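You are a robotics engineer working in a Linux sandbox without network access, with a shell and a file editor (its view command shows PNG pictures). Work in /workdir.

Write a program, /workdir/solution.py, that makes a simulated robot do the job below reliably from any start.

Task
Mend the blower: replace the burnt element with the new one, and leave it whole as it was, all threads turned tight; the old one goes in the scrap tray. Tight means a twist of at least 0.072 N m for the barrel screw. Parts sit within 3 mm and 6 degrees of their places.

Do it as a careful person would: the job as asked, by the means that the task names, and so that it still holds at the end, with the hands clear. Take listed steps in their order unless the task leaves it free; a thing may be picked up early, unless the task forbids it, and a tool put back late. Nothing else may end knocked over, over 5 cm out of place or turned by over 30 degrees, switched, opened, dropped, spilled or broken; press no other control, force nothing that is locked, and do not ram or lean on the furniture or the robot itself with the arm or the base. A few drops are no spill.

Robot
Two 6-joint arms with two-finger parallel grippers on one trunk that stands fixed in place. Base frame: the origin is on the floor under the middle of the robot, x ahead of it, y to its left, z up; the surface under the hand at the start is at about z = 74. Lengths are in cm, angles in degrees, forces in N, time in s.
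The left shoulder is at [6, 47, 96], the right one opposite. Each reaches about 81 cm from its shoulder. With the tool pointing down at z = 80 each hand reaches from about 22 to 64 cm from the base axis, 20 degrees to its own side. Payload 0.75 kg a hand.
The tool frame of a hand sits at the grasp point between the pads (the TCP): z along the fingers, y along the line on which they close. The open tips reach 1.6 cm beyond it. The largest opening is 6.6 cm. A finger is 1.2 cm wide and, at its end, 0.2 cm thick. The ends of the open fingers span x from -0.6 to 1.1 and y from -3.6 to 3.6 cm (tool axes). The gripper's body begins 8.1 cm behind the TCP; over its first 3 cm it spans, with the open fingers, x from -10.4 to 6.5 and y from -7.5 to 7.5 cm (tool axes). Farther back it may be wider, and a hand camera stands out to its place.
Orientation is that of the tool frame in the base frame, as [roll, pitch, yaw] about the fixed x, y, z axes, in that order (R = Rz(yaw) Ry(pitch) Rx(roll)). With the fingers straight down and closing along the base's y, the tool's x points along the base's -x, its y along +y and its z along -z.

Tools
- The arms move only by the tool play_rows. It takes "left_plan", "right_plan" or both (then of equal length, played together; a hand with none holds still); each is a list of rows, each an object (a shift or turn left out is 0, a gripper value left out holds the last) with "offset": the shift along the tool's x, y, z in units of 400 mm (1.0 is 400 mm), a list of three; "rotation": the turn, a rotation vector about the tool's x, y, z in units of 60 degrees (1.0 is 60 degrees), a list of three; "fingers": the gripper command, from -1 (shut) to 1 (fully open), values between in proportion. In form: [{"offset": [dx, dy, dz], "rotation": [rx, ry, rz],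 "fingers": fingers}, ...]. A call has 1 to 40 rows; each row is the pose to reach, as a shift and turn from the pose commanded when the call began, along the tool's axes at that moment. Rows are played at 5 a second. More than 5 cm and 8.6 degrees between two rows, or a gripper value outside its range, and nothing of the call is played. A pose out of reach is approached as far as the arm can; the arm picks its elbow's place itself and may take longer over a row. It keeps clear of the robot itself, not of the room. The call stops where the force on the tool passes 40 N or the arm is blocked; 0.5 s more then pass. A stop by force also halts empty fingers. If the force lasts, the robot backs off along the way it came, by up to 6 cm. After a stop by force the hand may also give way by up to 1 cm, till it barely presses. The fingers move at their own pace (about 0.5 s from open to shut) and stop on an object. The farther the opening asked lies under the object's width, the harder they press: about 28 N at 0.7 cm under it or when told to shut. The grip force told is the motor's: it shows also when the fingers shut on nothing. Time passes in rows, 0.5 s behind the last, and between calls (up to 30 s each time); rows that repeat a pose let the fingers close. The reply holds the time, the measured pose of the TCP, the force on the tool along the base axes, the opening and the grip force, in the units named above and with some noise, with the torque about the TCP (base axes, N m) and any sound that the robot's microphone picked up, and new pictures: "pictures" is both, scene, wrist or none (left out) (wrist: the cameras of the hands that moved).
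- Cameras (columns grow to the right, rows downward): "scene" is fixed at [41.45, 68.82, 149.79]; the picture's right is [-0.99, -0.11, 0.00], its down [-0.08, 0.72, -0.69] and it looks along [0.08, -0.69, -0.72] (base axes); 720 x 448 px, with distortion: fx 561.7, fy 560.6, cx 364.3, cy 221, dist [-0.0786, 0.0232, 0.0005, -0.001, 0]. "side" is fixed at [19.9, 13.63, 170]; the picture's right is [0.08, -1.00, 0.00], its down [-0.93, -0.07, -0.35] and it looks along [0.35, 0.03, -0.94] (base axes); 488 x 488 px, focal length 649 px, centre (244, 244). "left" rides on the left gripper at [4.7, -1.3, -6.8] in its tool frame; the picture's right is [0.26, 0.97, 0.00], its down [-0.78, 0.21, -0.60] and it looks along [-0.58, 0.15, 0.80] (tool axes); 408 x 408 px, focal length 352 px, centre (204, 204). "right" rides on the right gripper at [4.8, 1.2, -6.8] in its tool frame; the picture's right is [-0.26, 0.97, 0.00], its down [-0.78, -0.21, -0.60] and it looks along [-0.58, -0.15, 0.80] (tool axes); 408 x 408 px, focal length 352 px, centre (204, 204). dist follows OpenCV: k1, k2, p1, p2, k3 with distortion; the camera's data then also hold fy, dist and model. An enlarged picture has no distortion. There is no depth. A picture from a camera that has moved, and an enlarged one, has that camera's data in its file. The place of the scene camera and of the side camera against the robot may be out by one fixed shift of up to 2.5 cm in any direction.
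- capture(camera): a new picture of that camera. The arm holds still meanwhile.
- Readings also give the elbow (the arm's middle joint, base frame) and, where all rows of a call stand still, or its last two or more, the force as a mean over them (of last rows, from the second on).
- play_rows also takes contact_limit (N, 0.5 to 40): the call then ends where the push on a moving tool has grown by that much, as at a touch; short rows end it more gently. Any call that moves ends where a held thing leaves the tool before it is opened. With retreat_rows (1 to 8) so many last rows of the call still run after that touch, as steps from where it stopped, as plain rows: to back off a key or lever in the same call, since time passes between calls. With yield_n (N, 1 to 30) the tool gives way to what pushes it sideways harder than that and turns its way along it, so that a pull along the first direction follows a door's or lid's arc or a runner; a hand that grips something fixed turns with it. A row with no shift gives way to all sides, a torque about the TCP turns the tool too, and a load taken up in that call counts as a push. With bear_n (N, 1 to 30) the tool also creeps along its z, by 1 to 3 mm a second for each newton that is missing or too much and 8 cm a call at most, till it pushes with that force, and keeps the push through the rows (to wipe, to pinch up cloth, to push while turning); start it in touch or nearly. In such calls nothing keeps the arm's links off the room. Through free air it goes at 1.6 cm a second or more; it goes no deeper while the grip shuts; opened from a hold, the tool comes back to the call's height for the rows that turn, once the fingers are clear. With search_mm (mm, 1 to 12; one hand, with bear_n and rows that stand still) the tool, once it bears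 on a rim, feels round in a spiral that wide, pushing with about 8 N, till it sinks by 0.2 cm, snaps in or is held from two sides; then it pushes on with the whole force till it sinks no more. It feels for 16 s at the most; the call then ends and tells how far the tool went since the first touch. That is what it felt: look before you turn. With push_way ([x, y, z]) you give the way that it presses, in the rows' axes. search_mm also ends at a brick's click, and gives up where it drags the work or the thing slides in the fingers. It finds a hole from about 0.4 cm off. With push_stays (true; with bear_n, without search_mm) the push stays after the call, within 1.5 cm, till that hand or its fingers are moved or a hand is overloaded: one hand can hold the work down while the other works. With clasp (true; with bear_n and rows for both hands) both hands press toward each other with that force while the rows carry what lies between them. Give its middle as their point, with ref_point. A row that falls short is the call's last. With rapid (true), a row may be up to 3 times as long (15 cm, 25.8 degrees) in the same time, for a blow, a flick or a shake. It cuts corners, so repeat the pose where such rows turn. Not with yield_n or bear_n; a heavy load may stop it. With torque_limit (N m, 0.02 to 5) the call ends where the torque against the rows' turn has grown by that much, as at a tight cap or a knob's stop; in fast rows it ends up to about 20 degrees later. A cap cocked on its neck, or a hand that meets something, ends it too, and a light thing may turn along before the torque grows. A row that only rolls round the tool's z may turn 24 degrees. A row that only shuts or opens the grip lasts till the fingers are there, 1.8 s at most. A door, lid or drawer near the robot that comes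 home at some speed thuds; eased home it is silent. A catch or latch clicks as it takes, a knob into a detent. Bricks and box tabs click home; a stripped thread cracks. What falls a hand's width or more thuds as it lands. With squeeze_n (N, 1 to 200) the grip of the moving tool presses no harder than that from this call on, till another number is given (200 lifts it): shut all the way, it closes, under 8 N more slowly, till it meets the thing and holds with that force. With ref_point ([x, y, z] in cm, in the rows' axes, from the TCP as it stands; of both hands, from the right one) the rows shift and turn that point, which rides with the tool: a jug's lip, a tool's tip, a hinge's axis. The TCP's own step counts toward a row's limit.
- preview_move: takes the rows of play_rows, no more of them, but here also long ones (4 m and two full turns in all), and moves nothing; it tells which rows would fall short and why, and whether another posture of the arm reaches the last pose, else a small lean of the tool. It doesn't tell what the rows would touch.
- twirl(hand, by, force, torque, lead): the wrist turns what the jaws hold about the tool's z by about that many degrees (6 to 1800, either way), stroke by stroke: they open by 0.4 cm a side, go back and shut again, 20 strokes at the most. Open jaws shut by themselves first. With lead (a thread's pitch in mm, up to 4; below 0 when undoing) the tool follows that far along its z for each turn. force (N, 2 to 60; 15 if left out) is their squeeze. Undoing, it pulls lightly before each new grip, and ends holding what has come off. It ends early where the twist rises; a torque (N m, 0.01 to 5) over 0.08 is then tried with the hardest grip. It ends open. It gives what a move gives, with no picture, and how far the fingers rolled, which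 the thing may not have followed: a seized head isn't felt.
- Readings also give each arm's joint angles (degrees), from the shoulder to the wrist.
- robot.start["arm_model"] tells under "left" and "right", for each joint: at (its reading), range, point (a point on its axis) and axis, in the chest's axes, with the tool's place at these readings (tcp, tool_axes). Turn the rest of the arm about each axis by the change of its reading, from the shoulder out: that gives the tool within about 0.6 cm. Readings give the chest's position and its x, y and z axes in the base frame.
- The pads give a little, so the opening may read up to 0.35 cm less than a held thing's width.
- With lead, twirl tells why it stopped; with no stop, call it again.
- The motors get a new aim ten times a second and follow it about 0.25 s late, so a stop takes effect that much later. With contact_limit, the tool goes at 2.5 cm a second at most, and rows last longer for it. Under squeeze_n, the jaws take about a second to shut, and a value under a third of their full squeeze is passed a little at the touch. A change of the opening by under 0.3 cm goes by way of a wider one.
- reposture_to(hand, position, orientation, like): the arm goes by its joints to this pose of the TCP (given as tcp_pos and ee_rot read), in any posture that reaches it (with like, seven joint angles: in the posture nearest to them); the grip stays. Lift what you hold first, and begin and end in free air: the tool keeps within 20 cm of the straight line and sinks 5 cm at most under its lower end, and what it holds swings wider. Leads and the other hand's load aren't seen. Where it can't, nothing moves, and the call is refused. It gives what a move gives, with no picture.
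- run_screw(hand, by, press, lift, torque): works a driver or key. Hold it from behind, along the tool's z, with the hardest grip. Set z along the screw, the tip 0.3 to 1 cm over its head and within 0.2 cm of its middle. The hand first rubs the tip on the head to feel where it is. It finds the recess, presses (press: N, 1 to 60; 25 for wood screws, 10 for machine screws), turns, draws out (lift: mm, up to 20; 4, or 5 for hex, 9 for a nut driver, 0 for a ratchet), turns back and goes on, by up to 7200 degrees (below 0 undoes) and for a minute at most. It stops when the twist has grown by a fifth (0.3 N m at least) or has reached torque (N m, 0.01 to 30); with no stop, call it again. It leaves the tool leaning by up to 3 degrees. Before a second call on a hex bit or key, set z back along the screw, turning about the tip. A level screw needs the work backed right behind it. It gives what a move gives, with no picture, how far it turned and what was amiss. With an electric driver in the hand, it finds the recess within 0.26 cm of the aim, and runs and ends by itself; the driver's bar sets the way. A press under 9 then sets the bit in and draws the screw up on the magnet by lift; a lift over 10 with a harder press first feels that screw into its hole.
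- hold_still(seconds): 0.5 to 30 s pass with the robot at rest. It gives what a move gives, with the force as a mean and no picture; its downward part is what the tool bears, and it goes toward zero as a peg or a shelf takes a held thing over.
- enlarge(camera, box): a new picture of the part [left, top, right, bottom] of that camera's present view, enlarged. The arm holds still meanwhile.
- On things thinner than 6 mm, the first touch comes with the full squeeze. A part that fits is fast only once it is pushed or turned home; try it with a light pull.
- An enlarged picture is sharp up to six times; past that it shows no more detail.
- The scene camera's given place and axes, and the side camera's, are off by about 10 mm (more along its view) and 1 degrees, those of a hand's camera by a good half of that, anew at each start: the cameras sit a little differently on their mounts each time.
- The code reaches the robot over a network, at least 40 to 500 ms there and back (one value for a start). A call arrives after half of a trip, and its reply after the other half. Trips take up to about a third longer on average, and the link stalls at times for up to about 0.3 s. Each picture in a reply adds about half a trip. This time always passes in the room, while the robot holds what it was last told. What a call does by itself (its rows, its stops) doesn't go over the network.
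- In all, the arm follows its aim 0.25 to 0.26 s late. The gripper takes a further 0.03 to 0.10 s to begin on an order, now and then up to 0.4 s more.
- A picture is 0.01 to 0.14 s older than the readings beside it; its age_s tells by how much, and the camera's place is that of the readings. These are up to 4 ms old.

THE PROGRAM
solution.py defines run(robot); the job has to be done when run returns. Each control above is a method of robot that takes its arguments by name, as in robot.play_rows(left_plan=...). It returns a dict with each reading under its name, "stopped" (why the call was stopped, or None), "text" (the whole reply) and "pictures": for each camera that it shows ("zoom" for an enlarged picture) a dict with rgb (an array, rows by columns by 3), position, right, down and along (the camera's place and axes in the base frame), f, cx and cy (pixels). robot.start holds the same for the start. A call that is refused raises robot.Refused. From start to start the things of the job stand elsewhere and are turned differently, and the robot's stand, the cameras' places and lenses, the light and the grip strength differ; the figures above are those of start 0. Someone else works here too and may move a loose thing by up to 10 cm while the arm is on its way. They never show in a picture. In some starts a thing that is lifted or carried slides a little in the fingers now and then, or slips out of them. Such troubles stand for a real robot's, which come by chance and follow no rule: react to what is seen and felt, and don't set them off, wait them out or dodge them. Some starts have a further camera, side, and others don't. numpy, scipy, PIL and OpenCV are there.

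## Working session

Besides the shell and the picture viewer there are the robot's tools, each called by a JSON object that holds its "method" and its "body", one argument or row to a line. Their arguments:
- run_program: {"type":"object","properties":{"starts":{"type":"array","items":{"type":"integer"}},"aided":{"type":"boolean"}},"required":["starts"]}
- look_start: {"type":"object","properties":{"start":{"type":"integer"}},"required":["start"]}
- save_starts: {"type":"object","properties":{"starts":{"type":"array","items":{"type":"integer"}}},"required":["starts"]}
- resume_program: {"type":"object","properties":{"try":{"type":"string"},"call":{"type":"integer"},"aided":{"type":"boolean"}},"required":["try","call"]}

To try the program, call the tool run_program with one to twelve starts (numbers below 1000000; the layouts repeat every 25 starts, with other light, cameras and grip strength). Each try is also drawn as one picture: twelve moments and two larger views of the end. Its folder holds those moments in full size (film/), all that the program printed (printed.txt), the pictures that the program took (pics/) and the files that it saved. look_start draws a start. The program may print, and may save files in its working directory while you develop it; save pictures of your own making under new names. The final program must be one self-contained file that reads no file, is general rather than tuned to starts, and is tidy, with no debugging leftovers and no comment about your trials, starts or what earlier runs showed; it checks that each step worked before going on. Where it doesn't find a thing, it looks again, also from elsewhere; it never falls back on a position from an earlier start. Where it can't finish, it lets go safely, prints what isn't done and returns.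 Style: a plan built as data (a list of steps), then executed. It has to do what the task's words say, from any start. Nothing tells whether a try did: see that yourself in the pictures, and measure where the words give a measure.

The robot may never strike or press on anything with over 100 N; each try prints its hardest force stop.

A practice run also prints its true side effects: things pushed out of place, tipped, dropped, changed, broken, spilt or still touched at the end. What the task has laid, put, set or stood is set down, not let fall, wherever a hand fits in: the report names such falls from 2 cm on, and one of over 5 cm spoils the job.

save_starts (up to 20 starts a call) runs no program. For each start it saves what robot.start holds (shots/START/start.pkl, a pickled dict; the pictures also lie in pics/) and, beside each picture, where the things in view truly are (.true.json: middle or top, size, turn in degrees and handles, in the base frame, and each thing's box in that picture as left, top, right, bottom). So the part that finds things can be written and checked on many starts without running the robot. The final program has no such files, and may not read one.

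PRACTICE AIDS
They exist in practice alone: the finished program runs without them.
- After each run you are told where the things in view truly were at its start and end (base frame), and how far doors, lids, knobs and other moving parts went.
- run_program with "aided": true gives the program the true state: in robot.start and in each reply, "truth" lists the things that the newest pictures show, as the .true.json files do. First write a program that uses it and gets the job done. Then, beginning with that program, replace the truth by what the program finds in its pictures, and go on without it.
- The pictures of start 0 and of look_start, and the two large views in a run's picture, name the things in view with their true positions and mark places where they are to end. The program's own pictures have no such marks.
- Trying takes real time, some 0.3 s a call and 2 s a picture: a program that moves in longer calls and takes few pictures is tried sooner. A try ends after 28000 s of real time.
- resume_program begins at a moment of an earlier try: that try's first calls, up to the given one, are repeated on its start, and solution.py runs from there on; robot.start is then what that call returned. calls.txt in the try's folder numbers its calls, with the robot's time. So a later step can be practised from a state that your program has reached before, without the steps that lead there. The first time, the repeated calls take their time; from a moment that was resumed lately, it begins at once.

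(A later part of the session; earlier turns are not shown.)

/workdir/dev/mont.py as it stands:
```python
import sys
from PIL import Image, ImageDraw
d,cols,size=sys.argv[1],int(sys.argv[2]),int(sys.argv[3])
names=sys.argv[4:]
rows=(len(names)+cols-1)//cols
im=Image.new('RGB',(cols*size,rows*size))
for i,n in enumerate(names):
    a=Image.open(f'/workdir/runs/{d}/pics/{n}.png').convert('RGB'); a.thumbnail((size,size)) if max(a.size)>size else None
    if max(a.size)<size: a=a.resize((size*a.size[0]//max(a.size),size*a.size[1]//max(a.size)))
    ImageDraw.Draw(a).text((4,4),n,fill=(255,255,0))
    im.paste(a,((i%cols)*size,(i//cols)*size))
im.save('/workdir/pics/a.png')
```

View /workdir/pics/a.png

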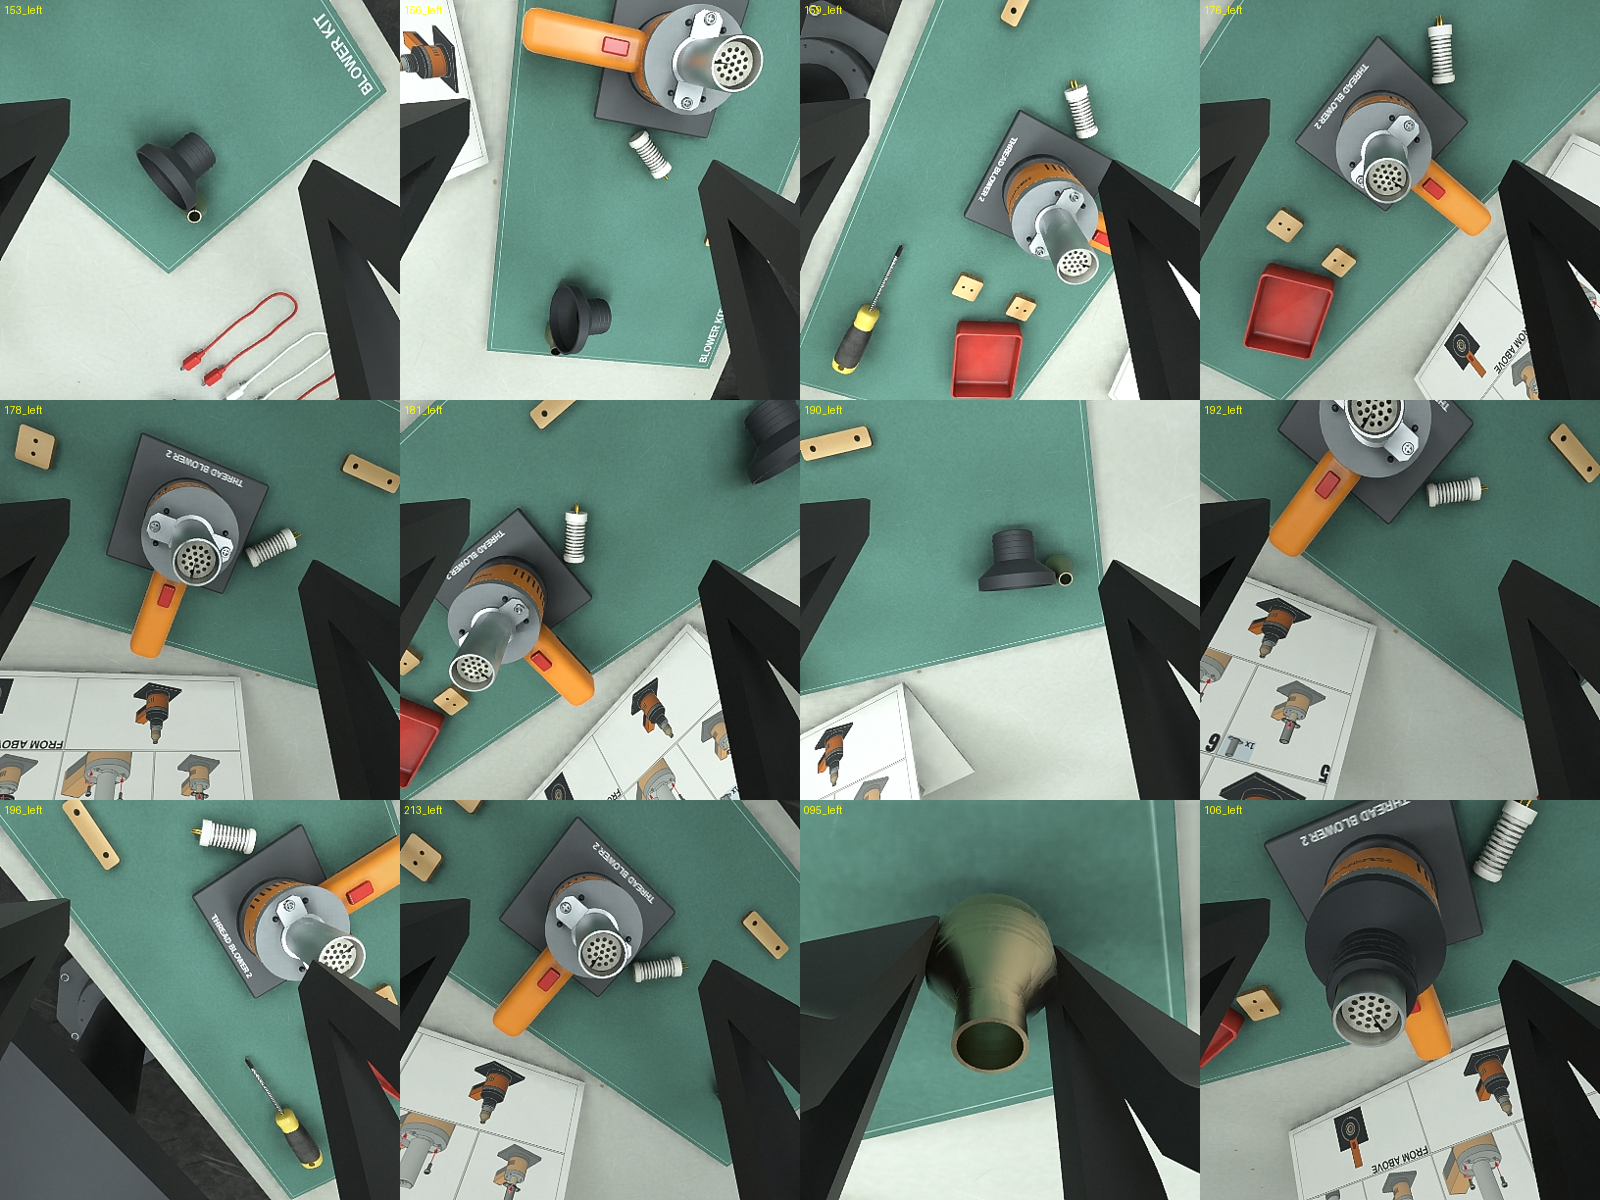

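```bash
cd /workdir; ls runs/085_start208/pics | grep png | grep -E "zoom" | tr '\n' ' '; echo; cat dev/t_strokes.py | head -40; cat dev/src/b_arm.py
```

```text
172_zoom.png 183_zoom.png 189_zoom.png 195_zoom.png 200_zoom.png 208_zoom.png 213_zoom.png 225_zoom.png 231_zoom.png 238_zoom.png 246_zoom.png 252_zoom.png 257_zoom.png 301_zoom.png 311_zoom.png 319_zoom.png 326_zoom.png 333_zoom.png 338_zoom.png 345_zoom.png 356_zoom.png 365_zoom.png 372_zoom.png 375_zoom.png 388_zoom.png 394_zoom.png 403_zoom.png 409_zoom.png 416_zoom.png 422_zoom.png 433_zoom.png 442_zoom.png 450_zoom.png 456_zoom.png 466_zoom.png 471_zoom.png 483_zoom.png 493_zoom.png 500_zoom.png 509_zoom.png 519_zoom.png 525_zoom.png 533_zoom.png 541_zoom.png 548_zoom.png 554_zoom.png 562_zoom.png 571_zoom.png 577_zoom.png 588_zoom.png 607_zoom.png 615_zoom.png 621_zoom.png 627_zoom.png 633_zoom.png 708_zoom.png 737_zoom.png 770_zoom.png 804_zoom.png 837_zoom.png 869_zoom.png 
exec(open('/workdir/dev/S.py').read())
import re
ch=Chain(START,'left'); rows=[]
for run in sys.argv[1:]:
    d='/workdir/runs/'+run; L=pickle.load(open(d+'/log.pkl','rb')); P=[p for p in pickle.load(open(d+'/plays.pkl','rb')) if p[1]=='left']
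    lv={}
    for l in open(d+'/log.txt'):
        m=re.search(r'stroke (\d+) n (\d+) (\d) (-?1) (\w+).* pre \[(.*?)\].* at \[(.*?)\]',l)
        if not m: continue
        c,n,s,way=map(int,m.groups()[:4]); at=np.array(m.group(7).split(),float); sat='sat' in l
        e=[e for e in L if c-n<e['call']<c]
        if not e: continue
        e=e[-1]; pl=[p for p in P if e['call']<p[0]<=c]
        (pb,Rb),(pd,Rd),(g,ph,Rh)=e['all']['blower'],e['all']['driver'],e['hands'][0]
        tip=Rh.T@(pd-ph); p0,R0=ch.forward(pl[0][2]); M=Rb.T@Rh@R0.T
        f=lambda q:Rb.T@(pd-pb)+M@((lambda p,R:p+R@tip)(*ch.forward(q))-p0-R0@tip)-SCREW_HOLES[s]
        a,b,cc=f(pl[-2][2]),f(pl[-2][8]),f(pl[-1][8])
        print(run[-2:],c,s,way,'sat ' if sat else 'MISS','tip',tip[:2],'settled',a,'near',b,'press',cc,'r %.2f'%norm(cc[:2]),'dz %.2f'%(cc[2]-lv.get(s,.56)),'end',at)
        rows.append((sat,norm(cc[:2]),cc[2]-lv.get(s,.56),norm(tip[:2]),way,norm(b[:2])))
        if sat: lv[s]=at[2]
np.save('/tmp/strokes.npy',np.array(rows,float))


class Arm:
    """One arm, moved in true poses: its readings are corrected by what its camera has seen.

    The joints trail their command by the sag under gravity and by a band of friction.
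    The arm tracks that lead and adds it to what it commands.
    """

    SAG = vec(0, -0.013, -0.0104, -0.01, -0.012, 0)
    FRICTION = vec(0.15, 0.27, 0.2, 0.12, 0.15, 0.14)
    FRICTION_UNDER_LOAD = vec(0, 0.0056, 0.0025, 0, 0.003, 0)
    OPENING = 6.6

    def __init__(self, link, side):
        self.link, self.side = link, side
        self.chain = Chain(link.robot.start, side)
        self.play_state = np.zeros(6)
        self.errors = np.zeros(ARM_ERRORS)

    def read(self, name):
        return self.link.readings[f"{self.side}_{name}"]

    @property
    def gap(self):
        return self.read("finger_gap")

    @property
    def q(self):
        """The joint angles as read, refined with the pose as read."""
        coarse = np.array(self.read("joint angles"))[Chain.JOINTS]
        p, R = self.chain.forward(coarse)
        axes = Rotation.from_euler("xyz", self.read("ee_rot"), degrees=True).as_matrix()
        weight = vec(5, 5, 5, 1, 1, 1)
        J = self.chain.jacobian(coarse) * weight[:, None]
        miss = np.r_[self.read("tcp_pos") - p, rotvec(axes @ R.T)] * weight
        return coarse + np.linalg.solve(J.T @ J + np.eye(6), J.T @ miss)

    def pose_at(self, q, errors=None):
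        errors = self.errors if errors is None else errors
        p, R = self.chain.forward(q + errors[OFFSETS] + errors[FLEX] * self.chain.gravity(q))
        return p + errors[LOCAL][:3], turn(errors[LOCAL][3:]) @ R

    def pose(self):
        return self.pose_at(self.q)

    def point(self, in_tool):
        p, R = self.pose()
        return p + R @ in_tool

    def joints_for(self, p, R, near=None):
        """The readings at which the tool truly has this pose; None if it cannot."""
        errors = self.errors
        q = self.chain.solve(p - errors[LOCAL][:3], turn(-errors[LOCAL][3:]) @ R, near)
        if q is None:
            return None
        q = q - errors[OFFSETS] - errors[FLEX] * self.chain.gravity(q)
        return q if self.chain.allows(q) and q[2] > 14 else None

    def reach(self, p, R, near=None):
        q = self.joints_for(p, R, near)
        if q is None:
            raise Trouble(f"the {self.side} arm cannot reach {np.round(p, 1)}")
        return q

    def leaned(self, p, R, about):
        """The axes nearest to R with which a point of the tool reaches p.

        The wrist has to stay within reach of the shoulder, and of the elbow at its lowest.
        """
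        chain, offsets = self.chain, self.errors[OFFSETS]
        (upper, fore), outward = chain.lengths, p + R @ (chain.wrist - about) - chain.shoulder
        lowest = chain.limits[1, 1] - 4.2 + offsets[1] - chain.zeros[1]
        bounds = [(chain.shoulder, (upper + fore) * np.cos(np.radians(19 + offsets[2]) / 2) - 0.12)]
        if angle_between(outward, Z) > lowest:
            bounds.append((chain.shoulder + upper * turn(unit(np.cross(Z, outward)) * lowest) @ Z, fore))
        for centre, most in bounds:
            lever, back = R @ (chain.wrist - about), centre - p
            cosine = (back @ back + lever @ lever - most ** 2) / (2 * norm(back) * norm(lever))
            spare = np.degrees(np.arccos(np.clip(cosine, -1, 1))) - angle_between(lever, back)
            R = turn(unit(np.cross(lever, back)) * max(-spare, 0)) @ R
        return R

    def lead(self, q):
        """The middle and the half width of the band in which the command may lie at rest."""
        weight = self.chain.gravity(q)
        return self.SAG * weight, self.FRICTION + self.FRICTION_UNDER_LOAD * np.abs(weight)

    def command(self, q, play_state):
        sag, band = self.lead(q)
        return q + sag + band * play_state

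    def note_halt(self):
        """Where a call ends early, the command is set back to where the arm is."""
        sag, band = self.lead(self.q)
        self.play_state = np.clip(-sag / band, -1.2, 1.2)

    def send(self, rows, **options):
        """Plays rows, and returns whether they ended on the torque; any other stop is a trouble."""
        stop = self.link.call("play_rows", **{f"{self.side}_plan": rows}, **options)["stopped"]
        if stop:
            self.note_halt()
            if "torque grew" not in stop:
                raise Trouble(f"the {self.side} arm {stop}")
        return bool(stop)

    def play(self, path, free=True):
        """Plays one call along these joint angles, and returns whether the arm got to their end.

        Not free: the tool may lean on something.
        """
        start = self.q
        origin, axes = last = self.chain.forward(self.command(start, self.play_state))
        state = np.zeros(6) if free else self.play_state
        anchor, rows = start, []
        for q in path:
            moves = np.abs(q - anchor) > 0.03
            way = np.sign(q - anchor)
            state = np.where(moves & (state * way < 1), way, state)
            anchor = np.where(moves, q, anchor)
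            p, R = self.chain.forward(self.command(q, state))
            spin = rotvec(last[1].T @ R)
            parts = int(np.ceil(max(norm(p - last[0]) / 4.8, norm(spin) / 8.3, 1e-6)))
            for share in np.arange(1, parts + 1) / parts:
                rows.append({"offset": (axes.T @ (last[0] + (p - last[0]) * share - origin) / 40).tolist(),
                             "rotation": (rotvec(axes.T @ last[1] @ turn(spin * share)) / 60).tolist()})
            last = p, R
        self.send(rows)
        end = self.q
        (p, R), (at, axes) = self.chain.forward(path[-1]), self.chain.forward(end)
        if norm(p - at) > 3 or norm(rotvec(R @ axes.T)) > 8:
            self.note_halt()
            return False
        self.play_state = state + (path[-1] - end) / self.lead(end)[1]
        if free:
            driven = (np.abs(end - start) > 0.08) | (np.ptp(path, axis=0) > 1)
            likely = np.where(driven, np.where(state, state, np.sign(end - start)), np.clip(self.play_state, -1, 1))
            self.play_state += (0.4 if len(path) == 1 else 0.7) * (likely - self.play_state)
        return True

    def follow(self, path):
        """Plays a path of any length."""
        return all(self.play(list(part)) for part in np.array_split(np.array(path), int(np.ceil(len(path) / 22))))

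    def through(self, poses, about):
        """The joint angles with which a point of the tool passes through these poses."""
        path = [self.q]
        for p, R in poses:
            R = self.leaned(p, R, about)
            path.append(self.reach(p - R @ about, R, path[-1]))
        return path[1:]

    def move(self, p, R, about=ORIGIN, step=3.0):
        """Takes a point of the tool straight to p."""
        at, axes = self.pose()
        at, spin = at + axes @ about, rotvec(R @ axes.T)
        count = int(np.ceil(max(norm(p - at) / step, norm(spin) / 6.5, 1e-6)))
        poses = [(at + (p - at) * share, turn(spin * share) @ axes) for share in np.arange(1, count + 1) / count]
        if not self.follow(self.through(poses, about)):
            raise Trouble(f"the {self.side} arm falls short")

    def sweep(self, target):
        """Goes to these joint angles, all joints together. If the arm stalls, as with a straight wrist, it goes on."""
        for _ in range(4):
            q = self.q
            probes = [self.chain.forward(q + (target - q) * share) for share in np.linspace(0, 1, 13)]
            pace = max(max(norm(a[0] - b[0]) / 3.4, norm(rotvec(a[1].T @ b[1])) / 6.5)
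                       for a, b in zip(probes, probes[1:]))
            count = int(np.ceil(12 * pace + 1e-6))
            if self.follow([q + (target - q) * k / count for k in range(1, count + 1)]):
                return
        raise Trouble(f"the {self.side} arm falls short")

    def nudge(self, p, R, about=ORIGIN, free=True):
        """One small step that puts a point of the tool at p, with as few joints as it takes."""
        q = self.q
        at, axes = self.pose_at(q)
        R, lever = self.leaned(p, R, about), axes @ about
        J = self.chain.jacobian(q)
        J[:3] += np.radians(np.cross(J[3:].T, lever).T)
        weight = vec(1, 1, 0.5, 0.06, 0.06, 0.06)
        miss = np.r_[p - at - lever, rotvec(R @ axes.T)] * weight
        J = J * weight[:, None]
        used = np.ones(6, bool)
        while True:
            step = np.zeros(6)
            step[used] = np.linalg.solve(J[:, used].T @ J[:, used] + 4e-4 * np.eye(used.sum()), J[:, used].T @ miss)
            slight = np.where(used, np.abs(step) * np.maximum(np.linalg.norm(J, axis=0), 0.2), np.inf)
            if slight.min() > 0.045 or used.sum() == 1:
                break
            used[slight.argmin()] = False
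        self.play([q + step], free)

    def push(self, by):
        """Sends the tool this much beyond where it is, whatever holds it; returns how far it went."""
        p, R = self.pose()
        self.nudge(p + by, R, free=False)
        return (self.pose()[0] - p) @ unit(by)

    def settle(self, p, R, about=ORIGIN, within=0.08, tries=8):
        """Brings a point of the tool to p, within this distance sideways."""
        R = self.leaned(p, R, about)
        for _ in range(tries):
            at, axes = self.pose()
            miss = p - at - axes @ about
            if norm(miss[:2]) < within and abs(miss[2]) < 0.12 + within and norm(rotvec(R @ axes.T)) < 1.2:
                break
            self.nudge(p, R, about)

    def go(self, p, R, about=ORIGIN, within=0.15, step=3.0):
        self.move(p, R, about, step)
        self.settle(p, R, about, within)

    def roll(self, by, step=22, **options):
        """Turns the last joint alone; positive is clockwise, seen from behind the hand."""
        count = int(np.ceil(abs(by) / step + 1e-6))
        return self.send([{"rotation": [0, 0, by * k / count / 60]} for k in range(1, count + 1)], **options)

    def set_fingers(self, opening, rows=2, **options):
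        self.send([{"fingers": 2 * min(opening / self.OPENING, 1) - 1}] * rows, **options)
```

```bash
cd /workdir; python3 dev/mont.py 085_start208 8 200 172_zoom 183_zoom 189_zoom 195_zoom 200_zoom 208_zoom 213_zoom 225_zoom 231_zoom 238_zoom 246_zoom 252_zoom 257_zoom 301_zoom 311_zoom 319_zoom 326_zoom 333_zoom 338_zoom 345_zoom 356_zoom 365_zoom 372_zoom 375_zoom 388_zoom 394_zoom 403_zoom 409_zoom 416_zoom 422_zoom 433_zoom 442_zoom 450_zoom 456_zoom 466_zoom 471_zoom 483_zoom 493_zoom 500_zoom 509_zoom 519_zoom 525_zoom 533_zoom 541_zoom 548_zoom 554_zoom 562_zoom 571_zoom 577_zoom 588_zoom 607_zoom 615_zoom 621_zoom 627_zoom 633_zoom 708_zoom; ls runs/085_start208/pics | grep png | awk -F_ '$1>660 && $1<740' | tr '\n' ' '
```

```text
666_right.png 668_right.png 678_left.png 681_left.png 684_left.png 694_left.png 695_left.png 705_left.png 707_left.png 708_zoom.png 711_left.png 714_left.png 716_left.png 724_left.png 725_left.png 734_left.png 736_left.png 737_zoom.png 
```

View /workdir/pics/a.png

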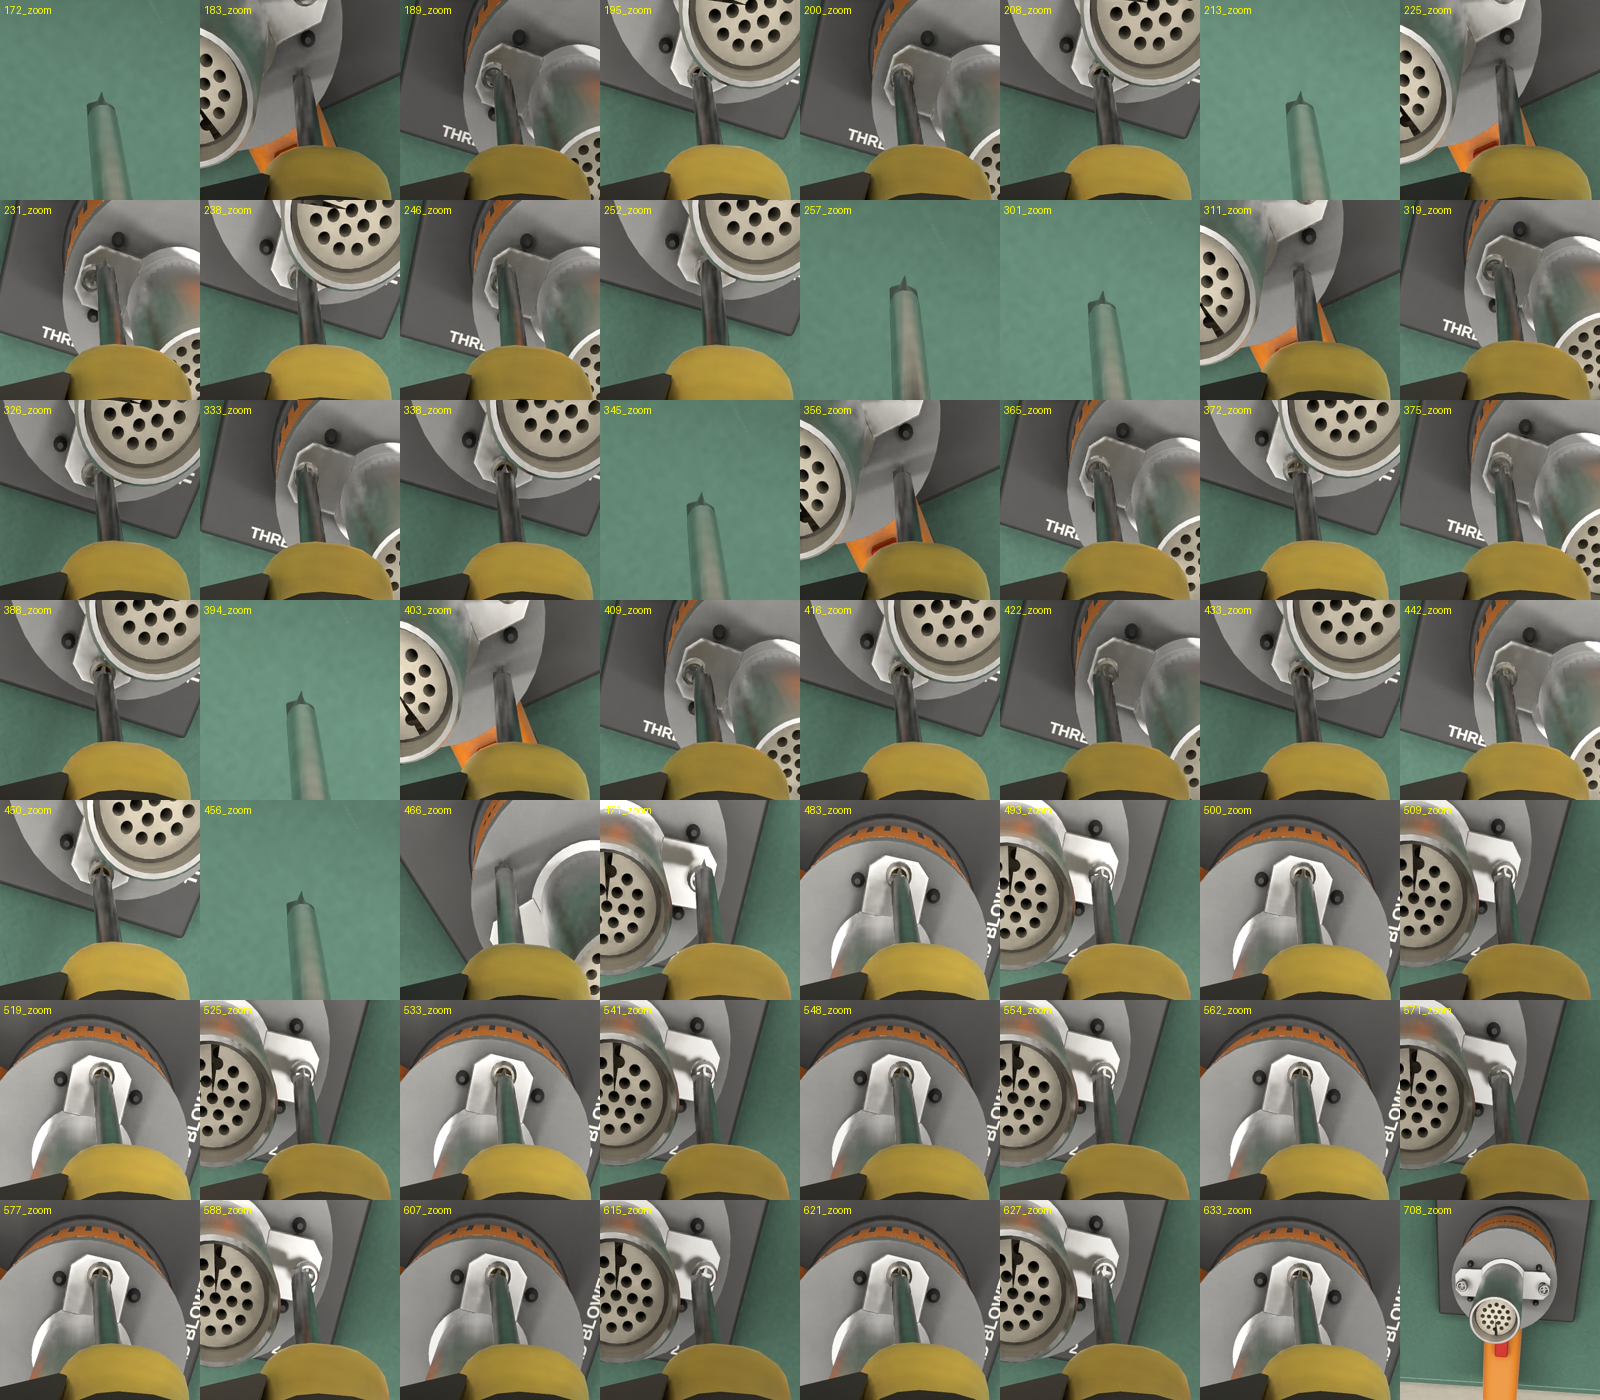

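```bash
cd /workdir; python3 dev/mont.py 085_start208 4 400 681_left 684_left 694_left 695_left 716_left 724_left 725_left 737_zoom; cp pics/a.png pics/b.png; ls runs/085_start224/pics | grep png | awk -F_ '$1>740 && $1<1300' | sort -n | tr '\n' ' '; wc -l runs/085_start224/calls.txt
```

```text
744_left.png 745_left.png 747_left.png 748_left.png 750_left.png 751_left.png 755_left.png 756_left.png 760_left.png 761_left.png 767_left.png 768_left.png 770_left.png 771_left.png 774_left.png 775_left.png 777_left.png 778_left.png 780_left.png 781_left.png 791_left.png 792_left.png 795_left.png 796_left.png 802_left.png 803_left.png 810_left.png 813_left.png 815_right.png 816_zoom.png 820_left.png 821_left.png 825_left.png 826_left.png 829_left.png 830_left.png 833_left.png 834_left.png 840_left.png 841_left.png 844_left.png 845_left.png 847_left.png 848_left.png 850_left.png 851_left.png 855_left.png 856_left.png 860_left.png 861_left.png 863_left.png 864_left.png 873_left.png 874_left.png 878_left.png 879_left.png 884_left.png 885_left.png 892_left.png 895_left.png 897_right.png 898_zoom.png 902_left.png 903_left.png 906_left.png 907_left.png 910_left.png 911_left.png 914_left.png 915_left.png 918_left.png 919_left.png 921_left.png 922_left.png 925_left.png 926_left.png 928_left.png 929_left.png 933_left.png 934_left.png 938_left.png 939_left.png 942_left.png 943_left.png 945_left.png 946_left.png 948_left.png 949_left.png 951_left.png 952_left.png 960_left.png 963_left.png 965_right.png 966_zoom.png 970_left.png 971_left.png 974_left.png 975_left.png 977_left.png 978_left.png 987_left.png 988_left.png 991_left.png 992_left.png 996_left.png 997_left.png 1001_left.png 1002_left.png 1008_left.png 1009_left.png 1012_left.png 1013_left.png 1017_left.png 1018_left.png 1020_left.png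 1021_left.png 1024_left.png 1025_left.png 1028_left.png 1029_left.png 1031_left.png 1032_left.png 1040_left.png 1043_left.png 1045_right.png 1046_zoom.png 1050_left.png 1051_left.png 1054_left.png 1055_left.png 1057_left.png 1058_left.png 1063_left.png 1064_left.png 1071_left.png 1072_left.png 1081_left.png 1082_left.png 1085_left.png 1086_left.png 1094_left.png 1095_left.png 1099_left.png 1100_left.png 1103_left.png 1104_left.png 1106_left.png 1107_left.png 1109_left.png 1110_left.png 1112_left.png 1113_left.png 1115_left.png 1116_left.png 1120_left.png 1123_left.png 1126_left.png 1130_left.png 1133_left.png 1137_left.png 1138_left.png 1140_left.png 1141_left.png 1143_left.png 1144_left.png 1147_left.png 1148_left.png 1150_left.png 1151_left.png 1156_left.png 1157_left.png 1159_left.png 1163_left.png 1166_left.png 1169_left.png 1173_left.png 1177_left.png 1178_left.png 1180_left.png 1181_left.png 1185_left.png 1186_left.png 1193_left.png 1194_left.png 1196_left.png 1197_left.png 1204_left.png 1205_left.png 1207_left.png 1212_right.png 1214_right.png 1216_right.png 1219_right.png 1225_right.png 1227_left.png 1231_left.png 1232_right.png 1235_left.png 1236_right.png 1240_left.png 1245_left.png 1246_zoom.png 1248_left.png 1251_left.png 1256_zoom.png 1262_zoom.png 1274_zoom.png 1281_zoom.png 1285_zoom.png 1289_zoom.png 1553 runs/085_start224/calls.txt
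```

View /workdir/pics/b.png

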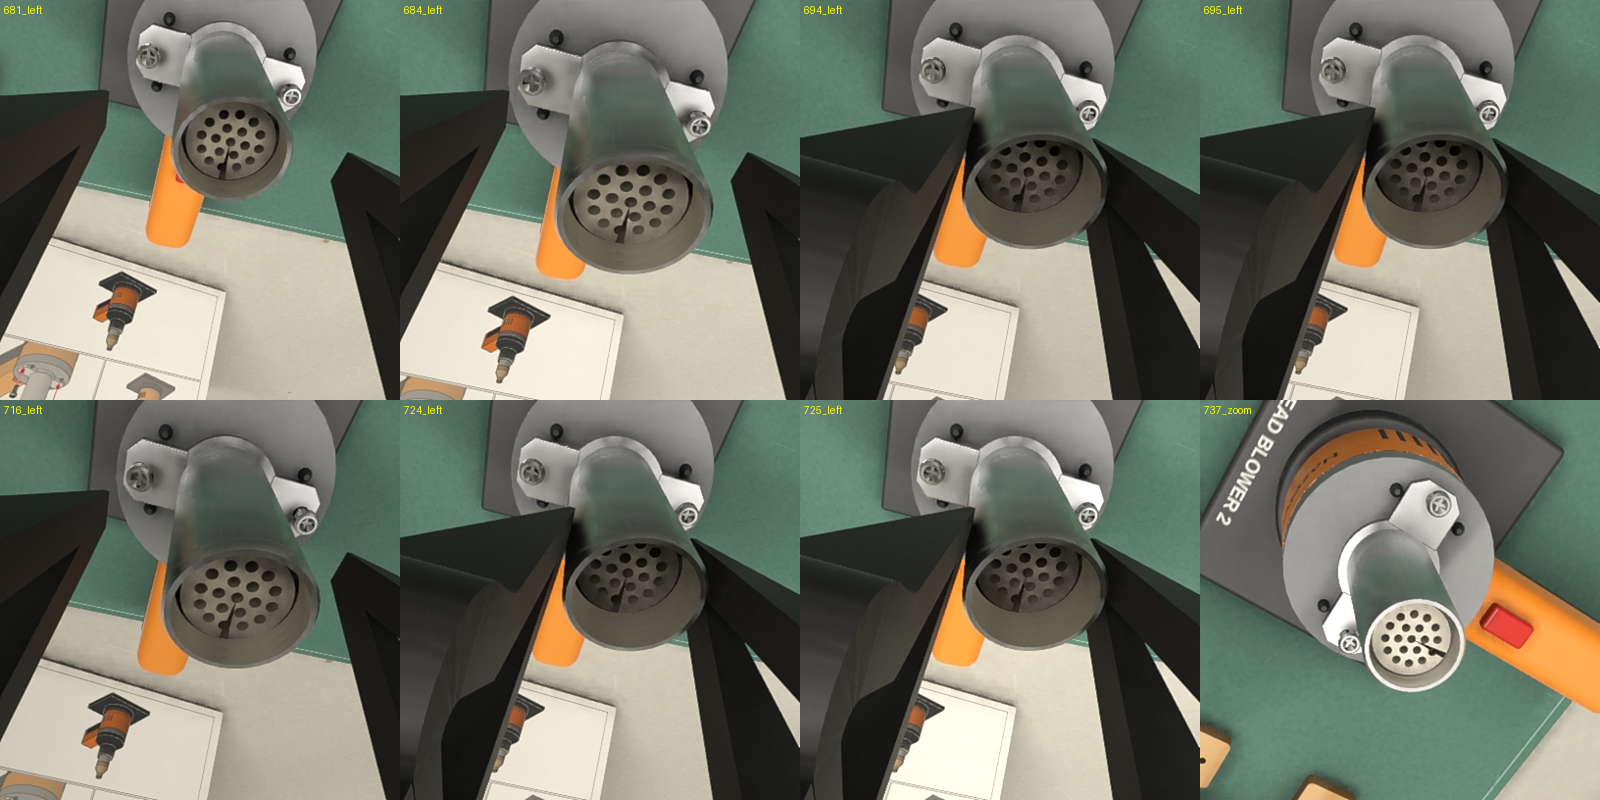

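```bash
cd /workdir; ls runs | tail -50 | tr '\n' ' '; echo; for r in runs/081_start1{50,52,55,57,60,62,63,66,69,71,72,73}; do echo $r; grep -h "stroke" $r/log.txt | grep -E " -1 " | sed -E 's/.*stroke ([0-9]+) n [0-9]+ ([01]) -1 (\w+).* at \[(.*)\](.*)/\2 \3 \4 \5/' | awk '{printf "%s:%s/%s ", $1, substr($2,1,1), $5} END {print ""}'; done; grep -h stroke runs/081_start150/log.txt | head -3
```

```text
079_start102 079_start103 079_start104 079_start105 079_start107 079_start111 079_start115 079_start117 079_start119 079_start123 079_start124 080_start126 080_start131 080_start133 080_start134 080_start135 080_start137 080_start138 080_start139 080_start141 080_start143 080_start145 080_start146 081_start150 081_start152 081_start155 081_start157 081_start160 081_start162 081_start163 081_start166 081_start169 081_start171 081_start172 081_start173 082_start171 083_start171 084_start171 085_start201 085_start203 085_start204 085_start206 085_start208 085_start209 085_start211 085_start214 085_start215 085_start217 085_start218 085_start224 
runs/081_start150
0:F/0.55] 0:F/0.62] 0:F/0.68] 0:F/0.73] 0:F/0.79] 0:F/0.83] 0:F/0.9 0:F/0.94] 0:F/0.98] 0:F/0.98] 1:F/0.54] 1:F/0.57] 1:F/0.64] 1:F/0.69] 1:F/0.73] 1:F/0.81] 1:F/0.88] 1:F/0.91] 1:F/0.97] 1:F/0.95] 
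runs/081_start152
0:F/0.61] 0:F/0.65] 0:F/0.72] 0:F/0.77] 0:F/0.86] 0:F/0.87] 0:F/0.96] 0:F/1.03] 0:F/1.07] 0:F/1.03] 1:F/0.53] 1:F/0.61] 1:F/0.7 1:F/0.71] 1:F/0.77] 1:F/0.84] 1:F/0.93] 1:F/0.98] 1:F/0.99] 1:F/1.02] 
runs/081_start155
0:F/0.58] 0:F/0.64] 0:F/0.71] 0:F/0.78] 0:F/0.85] 0:F/0.89] 0:F/0.98] 0:F/1.04] 0:F/1.03] 0:F/1.06] 1:F/0.56] 1:F/0.61] 1:F/0.66] 1:F/0.74] 1:F/0.79] 1:F/0.86] 1:F/0.91] 1:F/0.98] 1:F/1. 1:F/0.99] 
runs/081_start157
0:F/0.58] 0:F/0.63] 0:F/0.68] 0:F/0.73] 0:F/0.82] 0:F/0.87] 0:F/0.94] 0:F/1. 0:F/1. 0:F/0.69] 0:F/1. 1:F/0.55] 1:F/0.6 1:F/0.68] 1:F/0.73] 1:F/0.79] 1:F/0.85] 1:F/0.92] 1:F/0.98] 1:F/0.97] 1:F/0.99] 
runs/081_start160
0:F/0.57] 0:F/0.62] 0:F/0.67] 0:F/0.75] 0:F/0.79] 0:F/0.89] 0:F/0.92] 0:F/0.98] 0:F/0.98] 0:F/1.02] 1:F/0.53] 1:F/0.57] 1:F/0.62] 1:F/0.64] 1:F/0.75] 1:F/0.83] 1:F/0.88] 1:F/0.93] 1:F/0.94] 1:F/0.94] 
runs/081_start162
0:F/0.54] 0:F/0.6 0:F/0.67] 0:F/0.71] 0:F/0.79] 0:F/0.86] 0:F/0.9 0:F/0.97] 0:F/0.98] 0:F/1.01] 1:F/0.5 1:F/0.58] 1:F/0.66] 1:F/0.69] 1:F/0.74] 1:F/0.81] 1:F/0.88] 1:F/0.93] 1:F/0.95] 1:F/0.96] 
runs/081_start163
0:F/0.53] 0:F/0.6 0:F/0.64] 0:F/0.71] 0:F/0.75] 0:F/0.82] 0:F/0.91] 0:F/0.92] 0:F/1. 0:F/0.98] 1:F/0.42] 1:F/0.52] 1:F/0.55] 1:F/0.6 1:F/0.69] 1:F/0.75] 1:F/0.2 1:F/0.88] 1:F/0.93] 1:F/1.06] 1:F/1.09] 1:F/1.09] 
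runs/081_start166
0:F/0.56] 0:F/0.64] 0:F/0.69] 0:F/0.78] 0:F/1.04] 0:F/0.88] 0:F/0.93] 0:F/0.97] 0:F/1.01] 0:F/1.02] 0:F/1.02] 1:F/0.54] 1:F/0.6] 1:F/0.63] 1:F/0.7 1:F/0.77] 1:F/0.84] 1:F/0.88] 1:F/0.95] 1:F/0.95] 1:F/0.95] 
runs/081_start169
0:F/0.56] 0:F/0.61] 0:F/0.69] 0:F/0.73] 0:F/0.79] 0:F/0.86] 0:F/0.94] 0:F/0.98] 0:F/1.01] 0:F/1.03] 1:F/0.57] 1:F/0.67] 1:F/0.69] 1:F/0.74] 1:F/0.8 1:F/0.88] 1:F/0.93] 1:F/0.98] 1:F/1. 1:F/0.99] 
runs/081_start171
0:F/0.59] 0:F/0.64] 0:F/0.68] 0:F/0.62] 0:F/0.68] 0:F/0.73] 0:F/0.79] 0:F/0.83] 0:F/0.88] 0:F/0.87] 0:F/0.87] 0:F/1.03] 1:F/0.49] 1:F/-0. 1:F/0.6 1:F/0.65] 1:F/0.66] 1:F/0.68] 1:F/0.72] 1:F/0.85] 1:F/0.78] 1:F/0.77] 1:F/0.59] 1:T/0.95] 
runs/081_start172
0:F/0.55] 0:F/0.58] 0:F/0.67] 0:F/0.72] 0:F/0.8 0:F/0.86] 0:F/0.94] 0:F/0.99] 0:F/1.01] 0:F/1.02] 1:F/0.54] 1:F/0.6 1:F/0.65] 1:F/0.72] 1:F/0.8 1:F/1.07] 1:F/0.84] 1:F/0.9 1:F/0.95] 1:F/0.98] 1:F/0.96] 
runs/081_start173
0:F/0.55] 0:F/0.65] 0:F/0.69] 0:F/0.76] 0:F/0.82] 0:F/0.86] 0:F/0.93] 0:F/1.01] 0:F/0.99] 0:F/1.01] 1:F/0.55] 1:F/0.63] 1:F/0.68] 1:F/0.75] 1:F/0.78] 1:F/0.87] 1:F/0.92] 1:F/1.] 1:F/0.99] 1:F/0.98] 
   stroke 160 n 8 0 -1 False M -0.04 q7 135 pre [0.18 0.21 0.53] sat [ 0.17 -0.05  0.56] tip [-0.07  0.01 13.02] d [-0.08  0.03  0.  ] at [0.11 0.01 0.55] fit blo96 boa0 bar99 [84.4, 84.4]
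   stroke 172 n 10 0 -1 False M -0.05 q7 135 pre [0.14 0.23 0.58] sat [0.06 0.02 0.62] tip [-0.07  0.02 13.01] d [-0.    0.02  0.  ] at [0.04 0.01 0.62] fit blo98 boa0 bar99 [84.5, 84.4]
   stroke 196 n 21 0 -1 False M -0.03 q7 135 pre [0.15 0.21 0.67] sat [0.11 0.04 0.68] tip [-0.06  0.06 13.01] d [0.   0.04 0.  ] at [0.07 0.03 0.68] fit blo99 boa0 bar98 [84.6, 84.4]
```

```bash
cd /workdir; python3 dev/mont.py 085_start224 5 320 816_zoom 898_zoom 966_zoom 1046_zoom 815_right 833_left 840_left 847_left 855_left 863_left 1057_left 1063_left 1071_left 1081_left 1085_left 1094_left 1099_left 1103_left 1106_left 1115_left; ls runs/085_start224/pics | grep zoom.png | sort -n | tr '\n' ' '
```

```text
178_zoom.png 188_zoom.png 193_zoom.png 199_zoom.png 203_zoom.png 212_zoom.png 216_zoom.png 234_zoom.png 240_zoom.png 248_zoom.png 254_zoom.png 264_zoom.png 269_zoom.png 277_zoom.png 282_zoom.png 288_zoom.png 293_zoom.png 298_zoom.png 304_zoom.png 311_zoom.png 316_zoom.png 324_zoom.png 329_zoom.png 333_zoom.png 337_zoom.png 343_zoom.png 348_zoom.png 358_zoom.png 364_zoom.png 381_zoom.png 385_zoom.png 389_zoom.png 395_zoom.png 428_zoom.png 432_zoom.png 436_zoom.png 445_zoom.png 451_zoom.png 456_zoom.png 461_zoom.png 465_zoom.png 472_zoom.png 477_zoom.png 482_zoom.png 489_zoom.png 495_zoom.png 500_zoom.png 507_zoom.png 665_zoom.png 668_zoom.png 692_zoom.png 695_zoom.png 735_zoom.png 816_zoom.png 898_zoom.png 966_zoom.png 1046_zoom.png 1246_zoom.png 1256_zoom.png 1262_zoom.png 1274_zoom.png 1281_zoom.png 1285_zoom.png 1289_zoom.png 1301_zoom.png 1305_zoom.png 1310_zoom.png 1315_zoom.png 1319_zoom.png 1324_zoom.png 1329_zoom.png 1334_zoom.png 1338_zoom.png 1343_zoom.png 1350_zoom.png 1355_zoom.png 1370_zoom.png 1375_zoom.png 1385_zoom.png 1391_zoom.png 1417_zoom.png 1421_zoom.png 1433_zoom.png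 1437_zoom.png 1442_zoom.png 1448_zoom.png 1452_zoom.png 1458_zoom.png 1463_zoom.png 1467_zoom.png 1475_zoom.png 1480_zoom.png 1484_zoom.png 1492_zoom.png 1499_zoom.png 1504_zoom.png 1511_zoom.png 
```

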